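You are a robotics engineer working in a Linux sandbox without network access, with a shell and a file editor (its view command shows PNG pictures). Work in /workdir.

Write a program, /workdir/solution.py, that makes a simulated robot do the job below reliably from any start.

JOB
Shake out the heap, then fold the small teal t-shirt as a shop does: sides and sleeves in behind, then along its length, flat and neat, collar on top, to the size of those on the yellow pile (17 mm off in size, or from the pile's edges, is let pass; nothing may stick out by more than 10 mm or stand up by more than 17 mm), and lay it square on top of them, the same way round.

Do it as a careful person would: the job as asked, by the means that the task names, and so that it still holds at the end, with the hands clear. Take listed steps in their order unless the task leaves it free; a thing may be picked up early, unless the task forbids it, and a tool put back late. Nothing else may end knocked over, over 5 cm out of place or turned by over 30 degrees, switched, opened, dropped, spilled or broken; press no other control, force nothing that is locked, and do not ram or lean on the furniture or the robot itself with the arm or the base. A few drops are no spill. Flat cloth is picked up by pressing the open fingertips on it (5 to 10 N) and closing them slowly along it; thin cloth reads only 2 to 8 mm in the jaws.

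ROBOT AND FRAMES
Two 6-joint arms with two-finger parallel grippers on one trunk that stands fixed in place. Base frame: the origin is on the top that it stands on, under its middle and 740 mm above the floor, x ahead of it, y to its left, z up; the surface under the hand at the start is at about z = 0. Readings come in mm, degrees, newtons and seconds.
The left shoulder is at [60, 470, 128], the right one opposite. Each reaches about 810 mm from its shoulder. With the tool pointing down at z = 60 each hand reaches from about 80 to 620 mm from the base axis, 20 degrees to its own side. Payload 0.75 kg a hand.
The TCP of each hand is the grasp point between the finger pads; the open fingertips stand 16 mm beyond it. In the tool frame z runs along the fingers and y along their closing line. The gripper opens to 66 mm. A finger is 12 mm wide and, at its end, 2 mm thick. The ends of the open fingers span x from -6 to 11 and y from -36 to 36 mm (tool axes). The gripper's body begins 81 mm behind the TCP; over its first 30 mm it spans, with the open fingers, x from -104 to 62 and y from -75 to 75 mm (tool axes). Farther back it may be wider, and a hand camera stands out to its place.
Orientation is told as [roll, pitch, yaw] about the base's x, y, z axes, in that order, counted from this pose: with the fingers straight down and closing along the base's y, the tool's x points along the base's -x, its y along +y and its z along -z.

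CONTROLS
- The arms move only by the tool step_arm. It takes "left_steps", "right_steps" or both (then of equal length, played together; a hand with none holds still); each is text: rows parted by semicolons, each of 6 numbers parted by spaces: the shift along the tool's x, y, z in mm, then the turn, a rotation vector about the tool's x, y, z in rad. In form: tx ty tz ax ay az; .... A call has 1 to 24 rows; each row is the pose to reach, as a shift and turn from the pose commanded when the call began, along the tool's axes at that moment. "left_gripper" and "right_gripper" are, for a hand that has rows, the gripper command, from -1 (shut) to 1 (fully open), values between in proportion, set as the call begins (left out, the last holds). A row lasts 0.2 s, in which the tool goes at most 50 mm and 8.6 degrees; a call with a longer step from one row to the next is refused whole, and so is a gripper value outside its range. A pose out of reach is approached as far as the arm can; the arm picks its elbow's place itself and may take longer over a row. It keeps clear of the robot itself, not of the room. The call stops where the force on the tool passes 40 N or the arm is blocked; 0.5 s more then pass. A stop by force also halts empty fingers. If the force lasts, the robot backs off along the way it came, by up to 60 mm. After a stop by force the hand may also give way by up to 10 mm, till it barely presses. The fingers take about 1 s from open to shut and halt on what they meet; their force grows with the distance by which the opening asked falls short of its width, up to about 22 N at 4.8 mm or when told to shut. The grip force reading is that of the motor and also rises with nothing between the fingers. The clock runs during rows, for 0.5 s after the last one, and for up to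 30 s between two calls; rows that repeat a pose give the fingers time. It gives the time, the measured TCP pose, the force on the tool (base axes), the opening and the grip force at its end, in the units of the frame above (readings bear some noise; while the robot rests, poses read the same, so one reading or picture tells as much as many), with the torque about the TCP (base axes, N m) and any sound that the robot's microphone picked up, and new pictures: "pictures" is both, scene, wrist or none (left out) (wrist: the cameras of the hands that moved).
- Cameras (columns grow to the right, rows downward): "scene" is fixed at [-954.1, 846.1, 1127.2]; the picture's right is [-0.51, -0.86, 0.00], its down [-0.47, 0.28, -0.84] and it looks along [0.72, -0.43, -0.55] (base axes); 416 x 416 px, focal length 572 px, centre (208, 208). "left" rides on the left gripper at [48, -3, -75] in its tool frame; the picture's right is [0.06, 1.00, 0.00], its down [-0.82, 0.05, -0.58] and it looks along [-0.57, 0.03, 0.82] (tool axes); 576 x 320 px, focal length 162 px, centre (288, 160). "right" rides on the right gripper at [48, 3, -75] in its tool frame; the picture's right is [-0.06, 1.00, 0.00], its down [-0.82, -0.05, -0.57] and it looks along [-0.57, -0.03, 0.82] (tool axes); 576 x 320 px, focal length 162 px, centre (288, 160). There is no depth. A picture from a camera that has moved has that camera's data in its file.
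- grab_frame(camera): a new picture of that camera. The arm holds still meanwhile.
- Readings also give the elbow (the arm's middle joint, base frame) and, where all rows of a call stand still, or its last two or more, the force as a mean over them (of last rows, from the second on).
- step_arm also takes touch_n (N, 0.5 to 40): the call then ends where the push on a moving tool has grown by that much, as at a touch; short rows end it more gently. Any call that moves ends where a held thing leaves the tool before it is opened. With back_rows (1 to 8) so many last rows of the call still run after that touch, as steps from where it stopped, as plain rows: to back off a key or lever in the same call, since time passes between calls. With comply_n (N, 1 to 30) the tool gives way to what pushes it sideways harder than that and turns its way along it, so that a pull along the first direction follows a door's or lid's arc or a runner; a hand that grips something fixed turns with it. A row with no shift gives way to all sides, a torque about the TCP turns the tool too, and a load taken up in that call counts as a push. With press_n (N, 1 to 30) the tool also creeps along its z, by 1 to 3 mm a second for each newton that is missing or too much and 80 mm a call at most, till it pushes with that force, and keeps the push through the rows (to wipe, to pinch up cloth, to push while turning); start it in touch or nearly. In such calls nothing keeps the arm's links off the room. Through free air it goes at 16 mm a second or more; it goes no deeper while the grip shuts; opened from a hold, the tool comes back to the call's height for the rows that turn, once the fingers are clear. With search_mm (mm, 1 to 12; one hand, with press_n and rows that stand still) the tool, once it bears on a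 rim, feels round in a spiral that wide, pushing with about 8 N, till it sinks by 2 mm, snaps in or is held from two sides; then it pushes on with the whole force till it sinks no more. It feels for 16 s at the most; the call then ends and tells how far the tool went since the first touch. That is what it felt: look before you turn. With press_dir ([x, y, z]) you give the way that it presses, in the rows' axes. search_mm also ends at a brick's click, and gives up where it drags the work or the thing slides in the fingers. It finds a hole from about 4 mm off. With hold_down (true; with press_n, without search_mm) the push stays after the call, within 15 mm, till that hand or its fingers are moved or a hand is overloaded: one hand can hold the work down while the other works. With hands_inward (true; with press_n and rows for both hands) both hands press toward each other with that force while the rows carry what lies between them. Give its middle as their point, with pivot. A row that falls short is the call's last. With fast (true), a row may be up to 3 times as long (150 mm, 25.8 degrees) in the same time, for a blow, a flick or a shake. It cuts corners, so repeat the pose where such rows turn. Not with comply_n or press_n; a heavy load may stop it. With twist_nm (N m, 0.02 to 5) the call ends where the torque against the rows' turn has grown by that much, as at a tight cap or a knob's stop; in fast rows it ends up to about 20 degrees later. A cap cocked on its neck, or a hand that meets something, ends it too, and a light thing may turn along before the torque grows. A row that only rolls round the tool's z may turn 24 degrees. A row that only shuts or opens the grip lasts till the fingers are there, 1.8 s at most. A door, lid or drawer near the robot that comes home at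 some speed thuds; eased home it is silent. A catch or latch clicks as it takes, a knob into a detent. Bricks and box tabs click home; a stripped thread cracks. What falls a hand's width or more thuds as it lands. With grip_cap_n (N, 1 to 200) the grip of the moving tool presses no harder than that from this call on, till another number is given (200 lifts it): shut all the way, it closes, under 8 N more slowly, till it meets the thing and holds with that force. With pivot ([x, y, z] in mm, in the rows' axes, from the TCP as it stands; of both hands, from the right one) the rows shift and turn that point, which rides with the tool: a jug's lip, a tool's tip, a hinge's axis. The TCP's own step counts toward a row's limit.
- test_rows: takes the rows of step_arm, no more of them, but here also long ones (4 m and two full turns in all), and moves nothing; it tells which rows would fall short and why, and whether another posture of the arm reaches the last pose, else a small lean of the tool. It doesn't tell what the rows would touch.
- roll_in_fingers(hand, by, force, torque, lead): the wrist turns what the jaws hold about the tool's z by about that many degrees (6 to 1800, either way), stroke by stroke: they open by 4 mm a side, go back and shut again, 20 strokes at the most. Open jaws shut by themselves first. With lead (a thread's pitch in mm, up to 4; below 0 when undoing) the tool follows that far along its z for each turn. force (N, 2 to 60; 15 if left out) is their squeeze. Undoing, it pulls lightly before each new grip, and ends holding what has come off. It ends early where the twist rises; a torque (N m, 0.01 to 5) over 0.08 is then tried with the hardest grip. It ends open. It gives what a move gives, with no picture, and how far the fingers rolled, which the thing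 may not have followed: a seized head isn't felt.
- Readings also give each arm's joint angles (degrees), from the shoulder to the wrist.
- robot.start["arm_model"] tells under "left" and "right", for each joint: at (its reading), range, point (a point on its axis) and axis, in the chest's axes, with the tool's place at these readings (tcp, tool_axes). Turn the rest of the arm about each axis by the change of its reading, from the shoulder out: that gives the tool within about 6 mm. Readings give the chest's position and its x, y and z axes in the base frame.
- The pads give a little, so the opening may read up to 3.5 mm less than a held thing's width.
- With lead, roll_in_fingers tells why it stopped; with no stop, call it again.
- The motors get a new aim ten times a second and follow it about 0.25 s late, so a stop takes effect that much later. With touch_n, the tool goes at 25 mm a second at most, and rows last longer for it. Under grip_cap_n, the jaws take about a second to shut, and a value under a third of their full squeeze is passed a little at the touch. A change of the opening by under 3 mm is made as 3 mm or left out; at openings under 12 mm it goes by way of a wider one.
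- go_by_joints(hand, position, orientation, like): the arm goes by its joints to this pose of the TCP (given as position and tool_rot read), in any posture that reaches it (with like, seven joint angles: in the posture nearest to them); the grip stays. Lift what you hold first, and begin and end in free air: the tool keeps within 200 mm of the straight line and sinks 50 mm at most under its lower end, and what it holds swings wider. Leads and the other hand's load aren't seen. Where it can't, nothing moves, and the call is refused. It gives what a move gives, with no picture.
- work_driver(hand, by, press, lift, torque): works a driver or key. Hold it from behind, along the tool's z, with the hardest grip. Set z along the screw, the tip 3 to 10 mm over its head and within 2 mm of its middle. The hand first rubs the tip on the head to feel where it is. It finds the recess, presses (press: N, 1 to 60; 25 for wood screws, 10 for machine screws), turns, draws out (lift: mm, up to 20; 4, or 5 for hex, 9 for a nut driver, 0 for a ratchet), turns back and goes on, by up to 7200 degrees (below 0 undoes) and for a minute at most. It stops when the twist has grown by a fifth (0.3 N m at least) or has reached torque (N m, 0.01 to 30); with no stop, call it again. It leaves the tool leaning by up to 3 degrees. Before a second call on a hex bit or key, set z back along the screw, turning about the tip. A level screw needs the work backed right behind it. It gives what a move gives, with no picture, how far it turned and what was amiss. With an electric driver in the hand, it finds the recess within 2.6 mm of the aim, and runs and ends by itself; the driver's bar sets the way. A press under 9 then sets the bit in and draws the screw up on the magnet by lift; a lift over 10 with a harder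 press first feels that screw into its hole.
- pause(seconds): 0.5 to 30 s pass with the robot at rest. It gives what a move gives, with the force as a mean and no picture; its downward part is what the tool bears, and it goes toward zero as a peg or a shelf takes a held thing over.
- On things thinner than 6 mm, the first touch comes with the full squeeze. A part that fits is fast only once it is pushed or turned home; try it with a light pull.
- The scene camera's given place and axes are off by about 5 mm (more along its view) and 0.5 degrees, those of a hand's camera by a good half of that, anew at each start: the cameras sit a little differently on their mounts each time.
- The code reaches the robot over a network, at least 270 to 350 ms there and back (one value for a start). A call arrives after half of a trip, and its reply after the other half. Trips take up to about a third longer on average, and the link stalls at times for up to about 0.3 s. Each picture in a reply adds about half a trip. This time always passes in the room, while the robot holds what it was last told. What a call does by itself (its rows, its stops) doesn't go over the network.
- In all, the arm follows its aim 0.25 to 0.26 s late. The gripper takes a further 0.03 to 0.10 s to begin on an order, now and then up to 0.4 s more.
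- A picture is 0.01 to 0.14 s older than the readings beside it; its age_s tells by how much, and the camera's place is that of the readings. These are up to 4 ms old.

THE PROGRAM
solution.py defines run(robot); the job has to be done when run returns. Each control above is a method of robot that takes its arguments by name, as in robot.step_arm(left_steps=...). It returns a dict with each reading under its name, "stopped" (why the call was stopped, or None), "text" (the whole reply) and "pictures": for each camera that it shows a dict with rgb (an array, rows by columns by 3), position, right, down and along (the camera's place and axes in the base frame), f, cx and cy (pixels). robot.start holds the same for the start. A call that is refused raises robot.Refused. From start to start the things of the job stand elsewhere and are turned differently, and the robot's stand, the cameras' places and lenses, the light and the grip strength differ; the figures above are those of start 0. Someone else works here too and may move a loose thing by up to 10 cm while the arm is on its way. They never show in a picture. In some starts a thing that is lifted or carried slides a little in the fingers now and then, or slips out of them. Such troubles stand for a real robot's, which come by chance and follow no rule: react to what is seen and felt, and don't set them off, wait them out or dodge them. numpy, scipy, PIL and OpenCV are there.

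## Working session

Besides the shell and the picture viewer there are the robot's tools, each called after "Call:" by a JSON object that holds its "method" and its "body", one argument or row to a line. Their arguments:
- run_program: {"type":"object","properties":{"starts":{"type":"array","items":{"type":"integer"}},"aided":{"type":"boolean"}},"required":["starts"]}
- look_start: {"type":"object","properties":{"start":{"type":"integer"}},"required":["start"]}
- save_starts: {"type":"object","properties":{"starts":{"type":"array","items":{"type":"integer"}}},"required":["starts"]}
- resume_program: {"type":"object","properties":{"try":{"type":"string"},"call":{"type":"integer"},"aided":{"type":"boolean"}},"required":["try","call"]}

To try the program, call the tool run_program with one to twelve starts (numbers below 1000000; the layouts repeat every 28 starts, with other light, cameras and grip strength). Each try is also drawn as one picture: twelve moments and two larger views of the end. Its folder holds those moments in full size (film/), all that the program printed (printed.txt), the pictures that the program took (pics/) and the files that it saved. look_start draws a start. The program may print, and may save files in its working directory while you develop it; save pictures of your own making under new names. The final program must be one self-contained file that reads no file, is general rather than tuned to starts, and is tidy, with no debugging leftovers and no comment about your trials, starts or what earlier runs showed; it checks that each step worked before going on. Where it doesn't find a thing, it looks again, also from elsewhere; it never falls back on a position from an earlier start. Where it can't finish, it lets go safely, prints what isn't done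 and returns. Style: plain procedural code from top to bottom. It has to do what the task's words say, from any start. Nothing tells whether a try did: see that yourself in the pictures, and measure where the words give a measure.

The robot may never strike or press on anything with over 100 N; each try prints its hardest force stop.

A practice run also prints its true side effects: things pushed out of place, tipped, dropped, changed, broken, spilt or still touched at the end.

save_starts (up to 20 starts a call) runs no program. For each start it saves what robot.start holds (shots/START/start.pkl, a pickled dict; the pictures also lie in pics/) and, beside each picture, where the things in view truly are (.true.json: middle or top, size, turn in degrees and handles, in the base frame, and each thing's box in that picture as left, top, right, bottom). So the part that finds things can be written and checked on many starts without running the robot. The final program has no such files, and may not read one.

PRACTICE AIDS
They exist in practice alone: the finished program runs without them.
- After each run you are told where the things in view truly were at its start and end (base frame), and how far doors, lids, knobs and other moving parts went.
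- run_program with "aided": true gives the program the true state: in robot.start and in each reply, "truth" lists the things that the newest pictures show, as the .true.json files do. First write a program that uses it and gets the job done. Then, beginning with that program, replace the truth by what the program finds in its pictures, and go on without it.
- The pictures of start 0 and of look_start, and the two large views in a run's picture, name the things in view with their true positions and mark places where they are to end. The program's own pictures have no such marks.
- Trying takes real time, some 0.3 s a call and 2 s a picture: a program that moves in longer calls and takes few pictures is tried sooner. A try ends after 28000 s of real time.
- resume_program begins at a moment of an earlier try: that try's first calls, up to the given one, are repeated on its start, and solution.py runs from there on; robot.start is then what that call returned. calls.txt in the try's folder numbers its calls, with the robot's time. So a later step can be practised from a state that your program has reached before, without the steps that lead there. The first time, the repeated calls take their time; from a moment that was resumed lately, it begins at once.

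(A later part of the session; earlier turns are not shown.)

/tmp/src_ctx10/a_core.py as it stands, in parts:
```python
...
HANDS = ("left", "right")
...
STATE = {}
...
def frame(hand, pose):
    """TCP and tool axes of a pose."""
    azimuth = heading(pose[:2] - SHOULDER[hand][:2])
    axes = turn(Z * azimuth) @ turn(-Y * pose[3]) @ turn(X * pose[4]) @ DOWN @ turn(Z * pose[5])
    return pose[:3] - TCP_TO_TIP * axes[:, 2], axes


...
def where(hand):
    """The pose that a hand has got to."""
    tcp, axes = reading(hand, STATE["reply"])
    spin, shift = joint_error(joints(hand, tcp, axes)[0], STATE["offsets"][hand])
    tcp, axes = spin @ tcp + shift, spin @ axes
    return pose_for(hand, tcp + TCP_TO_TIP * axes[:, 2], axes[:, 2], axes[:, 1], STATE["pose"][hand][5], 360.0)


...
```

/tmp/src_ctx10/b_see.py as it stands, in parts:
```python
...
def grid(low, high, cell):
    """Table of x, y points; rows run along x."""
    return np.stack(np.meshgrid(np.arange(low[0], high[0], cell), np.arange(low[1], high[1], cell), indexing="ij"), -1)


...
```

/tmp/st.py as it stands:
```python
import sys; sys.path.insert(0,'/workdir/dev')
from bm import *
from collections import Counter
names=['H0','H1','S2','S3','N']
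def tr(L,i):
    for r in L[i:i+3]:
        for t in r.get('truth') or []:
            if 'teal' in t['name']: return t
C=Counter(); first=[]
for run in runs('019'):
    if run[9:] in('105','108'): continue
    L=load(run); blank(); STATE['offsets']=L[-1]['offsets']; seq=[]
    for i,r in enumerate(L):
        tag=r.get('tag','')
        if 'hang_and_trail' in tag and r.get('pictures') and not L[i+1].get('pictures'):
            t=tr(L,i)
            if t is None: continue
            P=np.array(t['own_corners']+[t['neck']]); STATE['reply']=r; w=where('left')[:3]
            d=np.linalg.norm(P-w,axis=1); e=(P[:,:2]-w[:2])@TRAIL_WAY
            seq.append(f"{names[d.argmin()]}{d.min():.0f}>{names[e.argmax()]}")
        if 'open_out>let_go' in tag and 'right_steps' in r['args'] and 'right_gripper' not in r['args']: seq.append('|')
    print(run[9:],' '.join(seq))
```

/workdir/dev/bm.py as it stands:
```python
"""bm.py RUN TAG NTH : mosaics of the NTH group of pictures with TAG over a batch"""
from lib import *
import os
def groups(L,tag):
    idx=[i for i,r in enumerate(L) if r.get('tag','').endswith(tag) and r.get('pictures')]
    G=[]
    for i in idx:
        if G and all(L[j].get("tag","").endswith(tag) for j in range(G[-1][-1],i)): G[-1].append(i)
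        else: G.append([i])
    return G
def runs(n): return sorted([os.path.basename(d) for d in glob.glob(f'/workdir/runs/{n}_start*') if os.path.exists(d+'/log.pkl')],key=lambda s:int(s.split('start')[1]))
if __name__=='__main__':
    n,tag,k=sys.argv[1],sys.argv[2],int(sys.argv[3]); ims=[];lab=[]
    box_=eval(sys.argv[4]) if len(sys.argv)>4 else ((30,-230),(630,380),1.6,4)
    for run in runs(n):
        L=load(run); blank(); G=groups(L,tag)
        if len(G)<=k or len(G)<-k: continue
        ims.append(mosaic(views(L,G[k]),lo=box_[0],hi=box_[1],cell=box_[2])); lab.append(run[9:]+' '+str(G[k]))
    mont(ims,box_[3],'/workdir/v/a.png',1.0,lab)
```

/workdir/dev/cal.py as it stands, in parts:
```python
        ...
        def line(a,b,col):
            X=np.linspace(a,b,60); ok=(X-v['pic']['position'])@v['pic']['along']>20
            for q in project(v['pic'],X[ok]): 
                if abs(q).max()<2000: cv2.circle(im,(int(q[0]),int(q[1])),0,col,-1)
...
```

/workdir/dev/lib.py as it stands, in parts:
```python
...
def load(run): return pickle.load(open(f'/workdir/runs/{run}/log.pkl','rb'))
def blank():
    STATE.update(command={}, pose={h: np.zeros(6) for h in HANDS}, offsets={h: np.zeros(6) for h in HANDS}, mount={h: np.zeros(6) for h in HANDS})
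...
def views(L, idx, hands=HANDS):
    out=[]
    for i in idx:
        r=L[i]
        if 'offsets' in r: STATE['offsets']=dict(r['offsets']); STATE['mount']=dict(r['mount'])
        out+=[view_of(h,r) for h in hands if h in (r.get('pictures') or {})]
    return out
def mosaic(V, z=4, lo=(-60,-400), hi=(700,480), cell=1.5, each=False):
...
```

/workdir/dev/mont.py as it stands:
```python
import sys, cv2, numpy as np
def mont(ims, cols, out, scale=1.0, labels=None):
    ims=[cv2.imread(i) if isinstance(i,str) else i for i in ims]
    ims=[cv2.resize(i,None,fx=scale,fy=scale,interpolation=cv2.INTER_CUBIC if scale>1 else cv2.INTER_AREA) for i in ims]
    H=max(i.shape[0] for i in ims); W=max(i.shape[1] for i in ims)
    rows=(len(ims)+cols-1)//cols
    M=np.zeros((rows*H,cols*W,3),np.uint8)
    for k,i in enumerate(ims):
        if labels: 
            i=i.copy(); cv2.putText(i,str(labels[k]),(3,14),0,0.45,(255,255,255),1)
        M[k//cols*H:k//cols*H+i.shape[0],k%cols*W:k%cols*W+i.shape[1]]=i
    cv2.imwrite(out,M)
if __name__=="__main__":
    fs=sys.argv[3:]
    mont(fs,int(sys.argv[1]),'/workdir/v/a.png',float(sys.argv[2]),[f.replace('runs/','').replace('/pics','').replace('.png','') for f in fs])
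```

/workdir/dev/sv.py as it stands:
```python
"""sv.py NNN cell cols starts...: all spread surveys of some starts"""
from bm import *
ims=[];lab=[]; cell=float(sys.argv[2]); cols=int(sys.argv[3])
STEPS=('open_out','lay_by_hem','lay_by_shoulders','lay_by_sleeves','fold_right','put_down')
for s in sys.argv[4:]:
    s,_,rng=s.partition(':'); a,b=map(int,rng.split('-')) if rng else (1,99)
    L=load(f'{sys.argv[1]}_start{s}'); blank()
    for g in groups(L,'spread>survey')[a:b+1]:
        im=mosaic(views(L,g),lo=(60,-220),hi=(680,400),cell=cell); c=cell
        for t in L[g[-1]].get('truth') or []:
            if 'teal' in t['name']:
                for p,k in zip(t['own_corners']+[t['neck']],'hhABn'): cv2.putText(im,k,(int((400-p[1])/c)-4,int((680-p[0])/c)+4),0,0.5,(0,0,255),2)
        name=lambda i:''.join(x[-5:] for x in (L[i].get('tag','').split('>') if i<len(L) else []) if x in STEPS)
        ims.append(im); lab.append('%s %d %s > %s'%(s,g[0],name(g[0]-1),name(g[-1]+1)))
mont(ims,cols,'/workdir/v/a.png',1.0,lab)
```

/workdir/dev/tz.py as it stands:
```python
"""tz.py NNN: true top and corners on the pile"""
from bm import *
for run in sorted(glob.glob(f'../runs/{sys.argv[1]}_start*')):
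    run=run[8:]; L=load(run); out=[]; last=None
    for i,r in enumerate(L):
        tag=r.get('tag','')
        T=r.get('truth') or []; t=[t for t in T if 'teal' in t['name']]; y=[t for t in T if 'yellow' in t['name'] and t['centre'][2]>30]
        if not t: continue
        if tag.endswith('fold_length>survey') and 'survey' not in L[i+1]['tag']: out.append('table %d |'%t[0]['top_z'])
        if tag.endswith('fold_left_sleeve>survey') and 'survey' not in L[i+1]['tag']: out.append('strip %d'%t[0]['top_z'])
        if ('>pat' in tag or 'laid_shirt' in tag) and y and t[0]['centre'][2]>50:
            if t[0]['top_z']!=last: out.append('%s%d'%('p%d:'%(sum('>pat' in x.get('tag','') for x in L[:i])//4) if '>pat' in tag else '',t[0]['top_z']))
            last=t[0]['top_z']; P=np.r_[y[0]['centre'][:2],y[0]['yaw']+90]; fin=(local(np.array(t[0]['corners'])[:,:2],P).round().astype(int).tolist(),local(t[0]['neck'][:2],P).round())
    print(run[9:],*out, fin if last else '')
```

```bash
cd /workdir; for s in 148 149 150 153 154 157; do echo == $s; grep -E "fold_length>pinch|^strip|^top held|^MISSED|^folded" runs/035_start$s/trace.txt | sed -E 's/ [a-z_>]*fold_length>pinch/ /; s/t=[0-9.]+ real=[0-9]+//; s/ g[0-9]+//g' | cut -c1-150 | head -24; done
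```

```text
== 148
strip [354.6, 53.4, -19.1] [435.3, 184.0]
[125]   l:[193, 190, 126, 23, -14, 40] F[4, -4, 1] o50.0 r:[138, 57, 118, 16, -10, 10] F[-1, -8, -1] o49.7 
[126] >nip  l:[187, 188, 34, 24, -14, 40] F[1, 0, 4] o50.0 r:[135, 63, 25, 16, -10, 10] F[0, 2, 2] o49.7 
[127] >nip  l:[187, 187, 8, 25, -14, 41] F[-1, 11, 22] o50.8 r:[129, 61, 8, 16, -10, 10] F[0, 0, 11] o49.3 
[128] >nip  l:[187, 187, 8, 25, -14, 41] F[-1, 0, 3] o50.0 r:[129, 61, 8, 16, -10, 10] F[1, 3, 8] o49.7 
[129] >nip  l:[188, 187, 8, 24, -14, 40] F[-7, 7, 9] o50.8 r:[129, 61, 8, 17, -10, 10] F[-2, 4, 9] o49.7 
[130] >nip  l:[197, 188, 9, 24, -14, 40] F[-2, 2, 2] o50.0 r:[129, 61, 8, 17, -10, 11] F[-2, 6, 6] o50.0 
[131] >nip  l:[198, 188, 8, 24, -14, 41] F[-6, 14, 17] o51.1 r:[130, 61, 8, 17, -10, 11] F[-5, 8, 8] o50.4 
[132] >nip  l:[221, 176, 10, 25, -14, 41] F[-4, 3, 7] o3.2 r:[164, 50, 8, 17, -10, 10] F[-2, 8, 9] o2.5 
top held [-173.2, 3.6] 138.3 -5.2 end [219.9, 2.6]
folded [223.4, 191.0] print 6940.0
== 149
strip [362.0, 58.6, -17.4] [433.1, 171.7]
[128]   l:[206, 183, 126, 23, -14, 40] F[4, -4, 2] o49.7 r:[153, 55, 117, 16, -9, 7] F[-1, -7, -1] o49.7 
[129] >nip  l:[200, 182, 34, 24, -14, 40] F[1, 0, 4] o49.7 r:[148, 62, 24, 17, -9, 7] F[-1, 1, 3] o49.7 
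[130] >nip  l:[198, 184, 8, 24, -14, 41] F[0, 8, 16] o50.4 r:[146, 61, 7, 16, -9, 7] F[0, 1, 7] o49.5 
[131] >nip  l:[198, 185, 7, 24, -14, 39] F[-2, -2, 4] o49.7 r:[146, 62, 7, 17, -9, 6] F[-1, 1, 11] o49.2 
[132] >nip  l:[199, 185, 7, 24, -14, 39] F[-9, 9, 11] o51.1 r:[146, 61, 7, 17, -9, 7] F[-1, 1, 7] o49.7 
[133] >nip  l:[210, 188, 7, 23, -14, 41] F[-3, 4, 0] o49.7 r:[146, 61, 7, 17, -9, 7] F[-3, 0, 8] o50.1 
[134] >nip  l:[234, 176, 6, 24, -14, 40] F[-3, 4, 8] o0.0 r:[173, 55, 6, 18, -9, 7] F[-2, 4, 8] o3.7 
MISSED left
[135] >let_go  l:[237, 175, 7, 24, -14, 40] F[-1, 3, 8] o21.4 r:[175, 54, 5, 17, -9, 7] F[-1, 3, 6] o21.4 
[136] >let_go  l:[224, 179, 10, 24, -13, 39] F[4, -4, -3] o22.1 r:[169, 51, 6, 16, -10, 8] F[0, -6, 1] o21.6 
[137] >let_go  l:[223, 182, 131, 23, -13, 38] F[-1, 0, -4] o22.1 r:[166, 55, 117, 15, -10, 8] F[1, 1, -4] o21.6 
strip [365.6, 58.2, -16.1] [424.5, 175.3]
[141]   l:[210, 180, 129, 23, -13, 39] F[4, -4, 2] o54.7 r:[161, 47, 124, 17, -8, 5] F[-1, -9, -2] o55.0 
[142] >nip  l:[208, 178, 37, 24, -13, 40] F[1, 0, 4] o54.7 r:[159, 46, 34, 17, -8, 4] F[1, 1, 3] o55.0 
[143] >nip  l:[207, 181, 8, 24, -13, 40] F[-2, 6, 14] o55.2 r:[157, 51, 7, 17, -8, 4] F[-1, -5, 11] o54.3 
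[144] >nip  l:[207, 181, 8, 24, -14, 40] F[-3, 1, 8] o55.4 r:[157, 50, 7, 17, -9, 4] F[-1, 0, 8] o54.5 
[145] >nip  l:[207, 181, 7, 23, -14, 39] F[-8, 7, 12] o55.9 r:[157, 50, 7, 17, -8, 4] F[-1, 2, 10] o55.0 
[146] >nip  l:[219, 183, 7, 23, -13, 40] F[-2, 4, 1] o54.5 r:[157, 50, 7, 17, -8, 4] F[-4, 3, 8] o55.2 
[147] >nip  l:[220, 183, 7, 23, -14, 40] F[-7, 13, 17] o55.9 r:[157, 50, 7, 17, -8, 4] F[-5, 0, 6] o55.7 
[148] >nip  l:[249, 174, 6, 24, -13, 40] F[-3, 4, 9] o0.0 r:[208, 40, 6, 18, -9, 4] F[0, -2, 10] o5.8 
MISSED left
[149] >let_go  l:[251, 173, 7, 24, -14, 40] F[-2, 4, 10] o21.2 r:[206, 41, 5, 18, -8, 4] F[0, 1, 7] o21.6 
[150] >let_go  l:[236, 176, 9, 24, -13, 38] F[3, -4, -2] o22.1 r:[200, 39, 5, 17, -9, 5] F[0, -3, 4] o22.1 
== 150
strip [358.5, 48.4, -18.3] [430.2, 180.2]
[101]   l:[208, 179, 125, 23, -14, 41] F[4, -4, 0] o49.7 r:[146, 44, 123, 17, -9, 9] F[-1, -2, 1] o50.0 
[102] >nip  l:[201, 179, 33, 24, -14, 41] F[1, 0, 3] o49.7 r:[142, 48, 27, 16, -9, 8] F[0, 1, 2] o50.0 
[103] >nip  l:[200, 179, 8, 24, -14, 42] F[1, 9, 18] o50.0 r:[139, 47, 6, 17, -9, 8] F[0, 0, 8] o49.7 
[104] >nip  l:[200, 179, 8, 24, -14, 41] F[-2, -1, 3] o49.3 r:[139, 47, 6, 17, -9, 8] F[0, 1, 9] o49.7 
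[105] >nip  l:[201, 179, 8, 24, -14, 41] F[-6, 6, 9] o50.0 r:[139, 47, 6, 17, -9, 8] F[-1, 2, 6] o50.0 
[106] >nip  l:[204, 180, 8, 23, -14, 41] F[-3, 3, 2] o49.7 r:[139, 47, 6, 17, -9, 8] F[-3, 3, 10] o50.0 
[107] >nip  l:[207, 180, 8, 24, -14, 42] F[-6, 12, 16] o50.8 r:[140, 46, 6, 17, -9, 9] F[-6, 7, 8] o50.8 
[108] >nip  l:[230, 171, 9, 24, -14, 41] F[-4, 4, 9] o2.9 r:[176, 38, 6, 17, -9, 8] F[-2, 7, 8] o3.2 
top held [-165.2, 4.2] 143.4 -3.9 end [210.7, 2.4]
folded [217.2, 191.6] print 7416.0
== 153
MISSED left
strip [356.8, 88.3, -21.1] [428.8, 178.2]
[116]   l:[214, 228, 125, 21, -17, 49] F[5, -2, 0] o49.9 r:[147, 92, 120, 15, -10, 12] F[-1, -10, -2] o49.9 
[117] >nip  l:[206, 227, 31, 22, -17, 48] F[0, 0, 3] o49.9 r:[145, 96, 27, 16, -10, 11] F[-1, 1, 3] o49.9 
[118] >nip  l:[202, 226, 9, 22, -17, 49] F[-1, 10, 19] o50.5 r:[143, 96, 6, 16, -10, 11] F[0, 1, 3] o49.9 
[119] >nip  l:[203, 227, 8, 22, -17, 48] F[-1, -2, 1] o49.9 r:[143, 96, 5, 16, -10, 11] F[-2, -5, 12] o49.6 
[120] >nip  l:[203, 227, 8, 22, -17, 48] F[-8, 9, 14] o50.7 r:[143, 96, 5, 16, -10, 11] F[-2, 5, 8] o49.9 
[121] >nip  l:[210, 227, 9, 22, -17, 49] F[-3, 1, -1] o49.9 r:[143, 95, 5, 16, -10, 12] F[-2, 6, 9] o50.2 
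[122] >nip  l:[211, 227, 8, 22, -17, 49] F[-6, 14, 18] o50.7 r:[143, 95, 5, 16, -10, 12] F[-4, 10, 7] o50.5 
[123] >nip  l:[234, 216, 9, 22, -17, 48] F[-4, 3, 9] o0.0 r:[178, 84, 5, 17, -10, 11] F[-2, 7, 8] o3.1 
MISSED left
[124] >let_go  l:[236, 216, 8, 22, -17, 48] F[-4, 2, 4] o21.8 r:[180, 82, 4, 17, -10, 11] F[-1, 6, 8] o22.1 
[125] >let_go  l:[225, 221, 12, 22, -17, 47] F[5, -4, -4] o22.1 r:[178, 79, 6, 15, -11, 13] F[-2, -6, -1] o22.2 
[126] >let_go  l:[220, 224, 133, 22, -17, 46] F[1, 0, -3] o22.1 r:[175, 82, 117, 14, -11, 13] F[1, 0, -2] o22.1 
strip [359.0, 85.1, -21.4] [415.6, 178.0]
[130]   l:[219, 232, 129, 21, -18, 50] F[4, -2, 1] o55.0 r:[166, 83, 124, 7, -8, 10] F[-1, -11, -2] o54.9 
[131] >nip  l:[214, 229, 35, 22, -18, 50] F[1, 1, 3] o55.0 r:[166, 85, 32, 7, -8, 10] F[0, 0, 3] o54.9 
[132] >nip  l:[213, 228, 9, 22, -18, 50] F[-2, 11, 22] o55.6 r:[166, 86, 6, 7, -8, 10] F[0, 1, 1] o54.9 
[133] >nip  l:[213, 229, 9, 22, -18, 50] F[0, -4, 1] o54.8 r:[168, 85, 4, 7, -8, 9] F[-2, -4, 12] o54.8 
[134] >nip  l:[213, 229, 8, 22, -18, 50] F[-6, 13, 20] o55.6 r:[168, 85, 4, 7, -8, 9] F[-2, 3, 9] o54.8 
[135] >nip  l:[214, 229, 8, 21, -18, 50] F[-4, 2, 1] o55.0 r:[168, 85, 4, 7, -8, 10] F[-2, 5, 8] o55.0 
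[136] >nip  l:[240, 217, 8, 22, -18, 50] F[-3, 1, 7] o3.1 r:[199, 75, 4, 8, -8, 10] F[-2, 5, 8] o3.8 
top held [-152.1, 5.9] 147.6 5.4 end [192.6, 5.4]
folded [215.7, 185.8] print 7816.0
== 154
strip [368.4, 77.3, -21.6] [435.6, 178.4]
[102]   l:[215, 216, 125, 21, -17, 48] F[4, -4, 0] o50.3 r:[152, 82, 118, 15, -10, 12] F[-1, -9, -2] o49.7 
[103] >nip  l:[209, 218, 32, 22, -17, 49] F[1, 0, 4] o50.3 r:[148, 88, 24, 16, -10, 11] F[1, 1, 3] o49.7 
[104] >nip  l:[207, 215, 10, 22, -17, 49] F[-2, 0, 1] o50.3 r:[146, 88, 14, 16, -11, 11] F[0, 0, 3] o49.3 STOP stopped in row 3 (left hand): the force
[105] >nip  l:[208, 215, 10, 22, -17, 49] F[-5, 11, 15] o51.3 r:[147, 90, 14, 17, -11, 10] F[-2, -10, 6] o49.5 
[106] >nip  l:[231, 203, 9, 22, -17, 49] F[-4, 3, 10] o2.4 r:[161, 89, 12, 17, -11, 11] F[-1, 8, 10] o2.8 
top held [-185.4, 0.5] 133.8 -10.0 end [216.5, -1.2]
folded [215.3, 187.5] print 6368.0
== 157
strip [369.9, 72.3, -19.2] [432.1, 180.6]
[200]   l:[216, 204, 126, 22, -15, 45] F[4, -3, 1] o49.9 r:[150, 69, 118, 16, -9, 9] F[-1, -9, -2] o49.7 
[201] >nip  l:[209, 204, 34, 23, -16, 45] F[0, 0, 4] o49.9 r:[147, 75, 25, 16, -10, 9] F[0, 2, 2] o49.7 
[202] >nip  l:[207, 205, 11, 23, -15, 46] F[-1, 13, 27] o51.0 r:[144, 76, 15, 17, -10, 8] F[-1, -6, 18] o48.6 
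[203] >nip  l:[206, 206, 11, 23, -16, 45] F[-1, -2, 1] o49.9 r:[145, 75, 16, 17, -10, 9] F[0, 5, 9] o49.1 
[204] >nip  l:[208, 206, 10, 23, -16, 44] F[-10, 10, 12] o51.2 r:[145, 75, 15, 17, -10, 9] F[0, 7, 8] o49.4 
[205] >nip  l:[218, 207, 11, 22, -16, 45] F[-2, 3, 0] o49.9 r:[145, 75, 15, 17, -10, 9] F[-1, 5, 8] o49.7 
[206] >nip  l:[243, 196, 7, 23, -16, 45] F[-8, 13, 18] o0.0 r:[164, 67, 15, 18, -10, 9] F[0, 8, 9] o3.6 
MISSED left
[207] >let_go  l:[251, 194, 9, 24, -15, 45] F[1, 3, 6] o21.1 r:[171, 64, 14, 17, -10, 9] F[-1, 2, 4] o21.6 
[208] >let_go  l:[234, 198, 11, 23, -15, 44] F[4, -4, -4] o22.1 r:[163, 61, 15, 16, -10, 10] F[-1, -8, 1] o21.8 
[209] >let_go  l:[230, 198, 131, 22, -15, 43] F[0, -1, -4] o22.1 r:[159, 63, 124, 14, -10, 11] F[0, 0, -4] o21.6 
strip [361.1, 72.4, -18.4] [422.8, 184.4]
[213]   l:[202, 200, 127, 23, -14, 42] F[3, -4, 0] o55.1 r:[149, 54, 124, 16, -9, 8] F[-1, -9, -2] o55.1 
[214] >nip  l:[198, 199, 36, 24, -14, 42] F[1, -1, 4] o55.1 r:[148, 59, 32, 16, -9, 8] F[-1, 2, 2] o55.1 
[215] >nip  l:[196, 199, 11, 24, -15, 43] F[-4, 19, 33] o56.4 r:[146, 63, 15, 17, -9, 7] F[-2, -14, 20] o53.8 
[216] >nip  l:[196, 200, 11, 24, -15, 42] F[-2, -4, 2] o55.1 r:[147, 62, 16, 17, -9, 8] F[1, 8, 7] o54.6 
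[217] >nip  l:[197, 200, 10, 23, -15, 41] F[-8, 9, 15] o56.4 r:[147, 62, 16, 17, -9, 8] F[0, 3, 9] o54.6 
[218] >nip  l:[210, 202, 11, 23, -14, 43] F[-3, 2, 0] o55.1 r:[147, 62, 16, 17, -9, 8] F[0, 1, 8] o54.9 
[219] >nip  l:[237, 189, 11, 24, -15, 42] F[-4, 4, 10] o2.3 r:[168, 56, 15, 17, -9, 8] F[-2, 8, 9] o3.6 
top held [-166.4, -2.7] 150.3 -9.2 end [207.3, -4.1]
folded [212.2, 192.4] print 7280.0
```

```bash
cd /workdir/dev; cat lib.py | head -70; ls
```

```text
import sys, glob, pickle, time, numpy as np, cv2
sys.path.insert(0,'/workdir/dev')
from mont import mont
np.set_printoptions(suppress=True,linewidth=170,precision=1)
for _f in sorted(glob.glob('/workdir/src/[a-y]_*.py')): exec(compile(open(_f).read(),_f,'exec'))
say=lambda *a:None
def load(run): return pickle.load(open(f'/workdir/runs/{run}/log.pkl','rb'))
def blank():
    STATE.update(command={}, pose={h: np.zeros(6) for h in HANDS}, offsets={h: np.zeros(6) for h in HANDS}, mount={h: np.zeros(6) for h in HANDS})
def things(L):
    d={}
    for r in L:
        for t in r.get('truth',[]): d[t['name']+(str(int(t['centre'][2])//28) if 'yellow' in t['name'] else '')]=t
    return d
def bgr(v): return np.ascontiguousarray(v['rgb'][...,::-1])
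def views(L, idx, hands=HANDS):
    out=[]
    for i in idx:
        r=L[i]
        if 'offsets' in r: STATE['offsets']=dict(r['offsets']); STATE['mount']=dict(r['mount'])
        out+=[view_of(h,r) for h in hands if h in (r.get('pictures') or {})]
    return out
def mosaic(V, z=4, lo=(-60,-400), hi=(700,480), cell=1.5, each=False):
    P=grid(lo,hi,cell); X3=raised(P,z); acc=0; W=0; outs=[]
    for v in V:
        px=project(v,X3); im=np.stack([sample(v['rgb'][...,k],px) for k in(2,1,0)],-1)
        d=X3-v['eye']; dist=np.linalg.norm(d,axis=-1)
        w=(sample(~grown(v['dark'],9),px)>.99)*((-d[...,2]/dist)**2/dist*300)**8
        acc=acc+im*w[...,None]; W=W+w; outs.append(im)
    def fin(im):
        im=np.ascontiguousarray(np.clip(im*1.4,0,255).astype(np.uint8)[::-1,::-1])
        for gx in range(0,701,100):
            for gy in range(-400,501,100):
                cv2.circle(im,(int((P[0,-1,1]-gy)/cell),int((P[-1,0,0]-gx)/cell)),1 if gx or gy else 3,(0,0,255),-1)
        return im
    if each: return [fin(o) for o in outs]
    return fin(acc/(W[...,None]+1e-20))
aft2.py
after.py
base.py
bm.py
cal.py
cal0.py
cal2.py
cal_0.pkl
cal_1.pkl
cal_2.pkl
cal_3.pkl
cal_4.pkl
cal_6.pkl
calchk.py
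calfull.pkl
df.py
dryA.py
dryF.py
dryZ.py
dryall.sh
drysome.sh
e1.py
e2.py
e3.py
e4.py
ev.py
f_fold_B.txt
fake.py
fs.py
fv.py
fz.py
lag.py
lay.py
layouts.npy
lf.py
lib.py
mont.py
mos.py
nips.py
oo.py
piles.npy
pinches.py
pk.py
pv.py
r1.py
r2.py
r3.py
rv.py
s032.pkl
seq.py
sh.py
sights.pkl
sk.py
st.py
stackA.txt
sv.py
t1.py
t2.py
t3.py
t4.py
t5.py
tr.sh
tz.py
vw.py
x1.py
x2.py
x3.py
x4.py
x5.py
x6.py
x7.py
x8.py
x9.py
xlib.py
y1.py
z1.py
z2.py
z3.py
z4.py
z5.py
zl.py
```

```bash
cd /workdir/dev; cat > y2.py <<'E'
"""y2.py RUNS: left corner before each fold_length pinch, with finger tracks"""
from bm import *
ims=[];lab=[]
for run in sys.argv[1:]:
    L=load(run); blank()
    for i,r in enumerate(L):
        if r.get('tag','').endswith('fold_length>pinch'):
            j=i-1
            while not L[j].get('pictures'): j-=1
            k=j
            while L[k-1].get('pictures') and L[k-1]['tag']==L[j]['tag']: k-=1
            V=views(L,range(k,j+1)); lo,hi,cell=(100,0),(300,270),0.8
            im=mosaic(V,z=8,lo=lo,hi=hi,cell=cell); P=grid(lo,hi,cell)
            px=lambda p:(int((P[0,-1,1]-p[1])/cell),int((P[-1,0,0]-p[0])/cell))
            n=i+2
            while L[n]['tag'].endswith('nip'):
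                STATE['reply']=L[n]
                for h in HANDS:
                    p=where(h); ax=frame(h,p)[1]; o=L[n][h+'_opening']
                    for s in (1,-1):
                        c=p[:3]+s*ax[:,1]*o/2
                        cv2.line(im,px(c+ax[:,0]*9),px(c-ax[:,0]*3),(0,0,255) if o<20 else (0,255,255) if n==i+2 else (255,0,255),1)
                n+=1
            ims.append(im); lab.append(f"{run[9:]} {L[n-1]['left_opening']} {L[n-1]['right_opening']}")
mont(ims,4,'/workdir/v/a.png',1.0,lab)
E
python y2.py 035_start{148,149,150,151,152,153,154,156,157,158,159}
```

```text
(no output)
```

View /workdir/v/a.png

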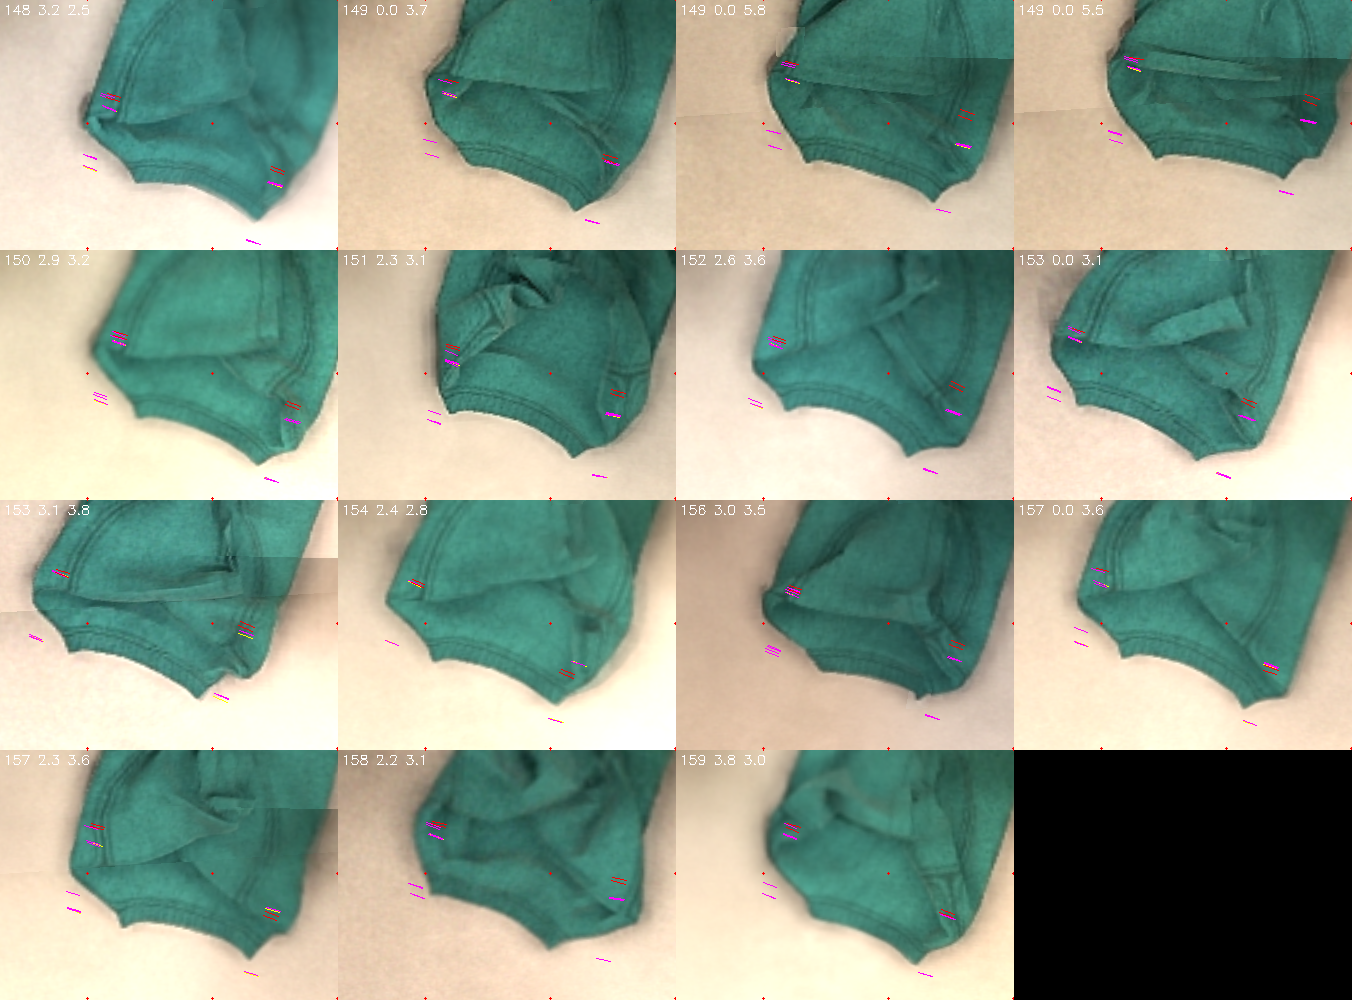

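```bash
cd /workdir/dev; python sv.py 035 3.2 6 155; grep -E "^(length|ready|SETBACK|MISSED|hem)" ../runs/035_start155/trace.txt | cut -c1-140; grep -E "^\[" ../runs/035_start155/trace.txt | grep -E ">pinch " | sed -E 's/.*lay_better>([a-z_]*).* t=([0-9.]*).*/\1 \2/' | tr '\n' ';'
```

```text
length 419.7
length 476.1
length 483.4
ready? [348.6, 185.5, -45.4] astray [203.6, 42.5, -25.3] err 127.5 at [437.0, 30.4] sleeves 233.0 print 6596.0
length 490.3
MISSED right
SETBACK the fingers caught no cloth
length 506.6
length 501.6
hem [230.0, 126.0, 168.0] 1.0 1.0 3.6
hem [548.0, 0.0, 336.0] 1.0 3.9 25.8
length 486.8
ready? [396.2, 273.5, -56.8] astray [251.2, 130.5, -36.7] err 101.3 at [437.0, 48.6] sleeves 193.5 print 0.0
open_out 45.3;open_out 83.3;open_out 114.4;open_out 157.3;open_out 187.5;open_out 228.8;open_out 261.9;open_out 302.6;open_out 334.1;open_out 379.1;open_out 410.5;lay_by_hem 455.2;open_out 498.4;open_out 531.0;lay_by_shoulders 572.3;lay_by_shoulders 573.5;
```

View /workdir/v/a.png

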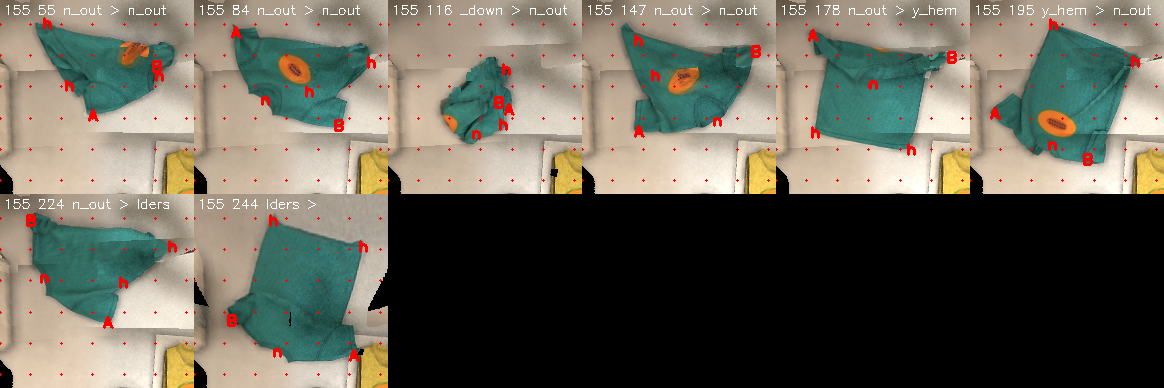

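```bash
cd /workdir/dev; python tz.py 035; for s in 148 149 150 151 152 153 154 156 157 158 159; do echo $s $(grep -E "^(folded|laid|held|piled)" ../runs/035_start$s/trace.txt | tr '\n' ' ' | cut -c1-330); done; python - <<'E'
from bm import *
L=load('035_start150')
print([t for t in L[-1]['truth'] if 'teal' in t['name'] or 'yellow' in t['name']] if L[-1].get('truth') else [ [t for t in r['truth'] if 'teal' in t['name'] or 'yellow' in t['name']] for r in L if r.get('truth') and r.get('pictures')][-1])
E
```

```text
148 strip 41 table 43 | 83 p1:82 p3:81 p3:82 p4:81 ([[89, -98], [97, 99], [-108, 95], [-117, -91]], array([114., -12.]))
149 strip 38 
150 strip 41 table 42 | 86 p3:84 p3:86 p4:85 p4:86 ([[91, -91], [82, 96], [-118, 78], [-119, -95]], array([100.,  -4.]))
151 strip 49 table 52 | 96 p2:95 p2:91 p2:94 p5:91 ([[77, -88], [96, 70], [-114, 80], [-114, -94]], array([101.,   1.]))
152 strip 41 table 40 | 86 p0:85 p3:82 ([[116, -93], [105, 105], [-99, 103], [-96, -87]], array([118.,  11.]))
153 strip 41 table 36 | 86 p0:85 p3:84 p3:85 p4:82 p4:84 ([[90, -93], [84, 95], [-115, 84], [-117, -90]], array([98., 10.]))
154 strip 45 table 41 | 87 p2:84 p2:85 p5:83 p5:85 ([[-103, -81], [91, -77], [87, 107], [-116, 93]], array([108.,  11.]))
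155 
156 strip 48 table 41 | 89 p0:88 p3:82 p3:86 p4:85 p4:86 ([[-106, -71], [114, -92], [116, 81], [-102, 80]], array([130., -10.]))
157 strip 44 table 37 | 82 ([[103, -102], [99, 88], [-97, 92], [-106, -86]], array([108., -22.]))
158 strip 47 table 53 | 90 p2:89 p3:87 p3:89 p4:88 ([[84, -106], [79, 91], [-114, 86], [-108, -90]], array([99., 13.]))
159 strip 49 table 42 | 83 p3:81 p3:82 ([[135, -101], [137, 72], [-58, 99], [-70, -82]], array([143., -22.]))
148 folded [223.4, 191.0] print 6940.0 piled [149.0, -246.5, -19.8] [213.9, 169.2] packet [482.7, 4.3, -23.2] [223.7, 191.1] held [-92.3, 1.4] 134.9 -3.2 laid [6.0, -5.3] -0.2 [221.9, 196.1] pile [213.9, 169.2] corners [[10.4, 7.6], [9.6, -19.3], [1.6, -18.3], [2.4, 8.6]]
149
150 folded [217.2, 191.6] print 7416.0 piled [115.0, -241.7, -6.0] [215.7, 173.7] packet [485.7, 6.9, -21.6] [217.2, 191.6] held [-78.5, 0.4] 135.1 -0.9 laid [-5.0, -7.7] 0.9 [212.7, 191.8] pile [215.7, 173.7] corners [[-8.0, 2.9], [-5.1, -15.2], [-2.0, -18.4], [-4.9, -0.3]]
151 folded [219.2, 187.9] print 6124.0 piled [144.9, -229.7, -13.3] [215.9, 172.7] packet [496.0, 15.8, -23.4] [219.2, 187.9] held [-84.3, 1.8] 131.6 -2.2
152 folded [218.6, 190.6] print 7444.0 piled [192.1, -232.1, -20.1] [217.2, 173.1] packet [503.2, 12.6, -25.8] [218.6, 190.6] held [-76.4, 1.5] 140.0 3.8 laid [-2.4, 4.7] 3.6 [205.4, 197.9] pile [217.2, 173.1] corners [[-14.8, 23.4], [-2.2, -1.0], [10.0, -14.0], [-2.5, 10.4]]
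153 folded [215.7, 185.8] print 7816.0 piled [170.2, -198.5, -4.5] [218.7, 174.4] packet [487.6, 42.0, -27.3] [215.7, 185.8] held [-78.9, -0.8] 127.8 0.5 laid [-6.3, -2.7] 1.7 [212.3, 186.0] pile [218.7, 174.4] corners [[-12.2, 6.2], [-6.8, -5.4], [-0.3, -11.6], [-5.7, 0.0]]
154 folded [215.3, 187.5] print 6368.0 piled [152.2, -193.8, -1.9] [217.8, 174.7] packet [488.2, 20.1, -24.5] [215.3, 187.5] held [-84.7, 2.2] 122.6 1.9 laid [-5.1, 5.0] 3.9 [221.4, 191.2] pile [217.8, 174.7] corners [[-10.1, 20.5], [3.0, 4.5], [-0.1, -10.6], [-13.1, 5.4]]
156 folded [223.6, 180.7] print 7520.0 piled [103.6, -235.3, 3.9] [214.2, 171.4] packet [500.9, 8.8, -18.1] [223.6, 180.7] held [-85.3, -1.0] 118.2 -3.1 laid [2.9, -1.3] 2.6 [220.9, 173.8] pile [214.2, 171.4] corners [[2.1, 4.8], [10.1, 2.7], [3.7, -7.4], [-4.3, -5.3]]
157 folded [212.2, 192.4] print 7280.0 piled [127.9, -253.6, -8.9] [215.8, 173.9] packet [490.0, 23.3, -15.3] [212.2, 192.4] held [-72.6, 0.6] 140.1 1.6
158 folded [216.4, 196.9] print 5344.0 piled [169.3, -228.4, -14.8] [218.5, 174.1] packet [488.8, 36.0, -19.7] [216.4, 196.9] held [-74.9, -0.0] 136.6 0.6 laid [-4.8, -3.1] 1.6 [212.5, 196.0] pile [218.5, 174.1] corners [[-10.5, 10.8], [-5.1, -11.1], [1.0, -17.0], [-4.4, 4.9]]
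159 folded [214.4, 195.0] print 7936.0 piled [190.0, -242.2, -11.8] [218.7, 175.8] packet [484.0, 5.9, -21.0] [214.4, 195.0] held [-82.9, -0.2] 138.0 -2.1 laid [-3.0, 2.7] 4.2 [195.5, 195.1] pile [218.7, 175.8] corners [[-22.0, 19.2], [-7.8, 0.4], [15.9, -13.9], [1.7, 5.0]]
[{'name': 'small teal t-shirt', 'centre': [110.0, -247.0, 63.0], 'corners': [[212.0, -343.0, 55.0], [219.0, -156.0, 57.0], [18.0, -156.0, 62.0], [2.0, -328.0, 62.0]], 'top_z': 86.0, 'own_corners': [[172.0, -262.0, 66.0], [188.0, -268.0, 64.0], [126.0, -228.0, 59.0], [133.0, -199.0, 66.0]], 'lies_open': 0.29, 'neck': [228.0, -257.0, 52.0]}, {'name': 'folded yellow t-shirt', 'centre': [129.0, -244.0, 39.0], 'size': [189.0, 229.0, 21.0], 'yaw': -95.0, 'tilt': 0, 'foot_top_z': [29.0, 50.0]}, {'name': 'folded yellow t-shirt', 'centre': [128.0, -245.0, 18.0], 'size': [189.0, 229.0, 21.0], 'yaw': -97.0, 'tilt': 0, 'foot_top_z': [6.0, 30.0]}]
```

```bash
cd /workdir/dev; cat pk.py; python pk.py 035_start148,035_start150,035_start153,035_start154,035_start158 2>&1 | tail -3
```

```text
"""pk.py RUN[,RUN]: packet on the table, pile before, pile after (ortho), close-ups"""
from st import *
ims=[];lab=[]
def ortho(V,place,z,cell=0.7,R=150):
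    P=grid((-R,-R),(R,R),cell); X3=raised(placed(P,place),z); acc=0; W=0
    for v in V:
        px=project(v,X3); im=np.stack([sample(v['rgb'][...,k],px) for k in(2,1,0)],-1)
        d=X3-v['eye']; dist=np.linalg.norm(d,axis=-1)
        w=(sample(~shirt_pixels(v)[2],px)>.99)*((-d[...,2]/dist)**2/dist*300)**8
        acc=acc+im*w[...,None]; W=W+w
    im=np.ascontiguousarray(np.clip(acc/(W[...,None]+1e-20)*1.5,0,255).astype(np.uint8)[::-1,::-1])
    to=lambda p:(int((P[0,-1,1]-p[1])/cell),int((P[-1,0,0]-p[0])/cell))
    return im,to
def truebox(im,to,place,r,col=(255,0,255)):
    for t in r.get('truth') or []:
        if 'yellow' in t['name'] and t['centre'][2]>30:
            B=local(placed(box(229,189),np.r_[t['centre'][:2],t.get('turn',t.get('yaw',0))+90]),place)
            cv2.polylines(im,[np.array([to(p) for p in B])],True,col,1)
def crop(p,S=428):
    im=np.clip(bgr(p)*1.4,0,255).astype(np.uint8); t=grown(colours(p['rgb'])['teal'],9); r,k=np.nonzero(largest(t))
    cy,cx=(r.min()+r.max())/2,(k.min()+k.max())/2; R=max(45,max(np.ptp(r),np.ptp(k))*0.6); h=S/2
    return cv2.warpAffine(im,np.float32([[h/R,0,h-h/R*cx],[0,h/R,h-h/R*cy]]),(S+1,S+1),flags=cv2.INTER_CUBIC)
if __name__=='__main__':
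  for run in sys.argv[1].split(','):
    L=load(run); blank(); T=open(f'../runs/{run}/trace.txt').read().split('\n')
    l=[x for x in T if x.startswith('piled')][-1]
    import re
    a=[np.array(eval(x)) for x in re.findall(r'\[[^\]]*\]',l)]; pile,packet=a[0],a[2]
    G=[g for g in groups(L,'survey') if 'length' in L[g[0]]['tag']]
    ims.append(ortho(views(L,G[-1]),packet,14)[0]); lab.append(run[9:]+' packet')
    G=groups(L,'look_at_pile')
    G=[g for g in G if "take_off" not in L[g[0]-1]["tag"] and "put_down" not in L[g[0]-1]["tag"]]
    for g,z in ((G[0],42),(G[-1][:2],66)):
        im,to=ortho(views(L,g),pile,z); truebox(im,to,pile,L[g[-1]]); ims.append(im); lab.append('z%d'%z)
    C=[r for r in L if r.get('tag','').endswith('close_ups') and r.get('pictures')]
    for r in C[-2:]: ims.append(crop(r['pictures']['right'])); lab.append('')
  mont(ims,5,'/workdir/v/a.png',1.0,lab)
```

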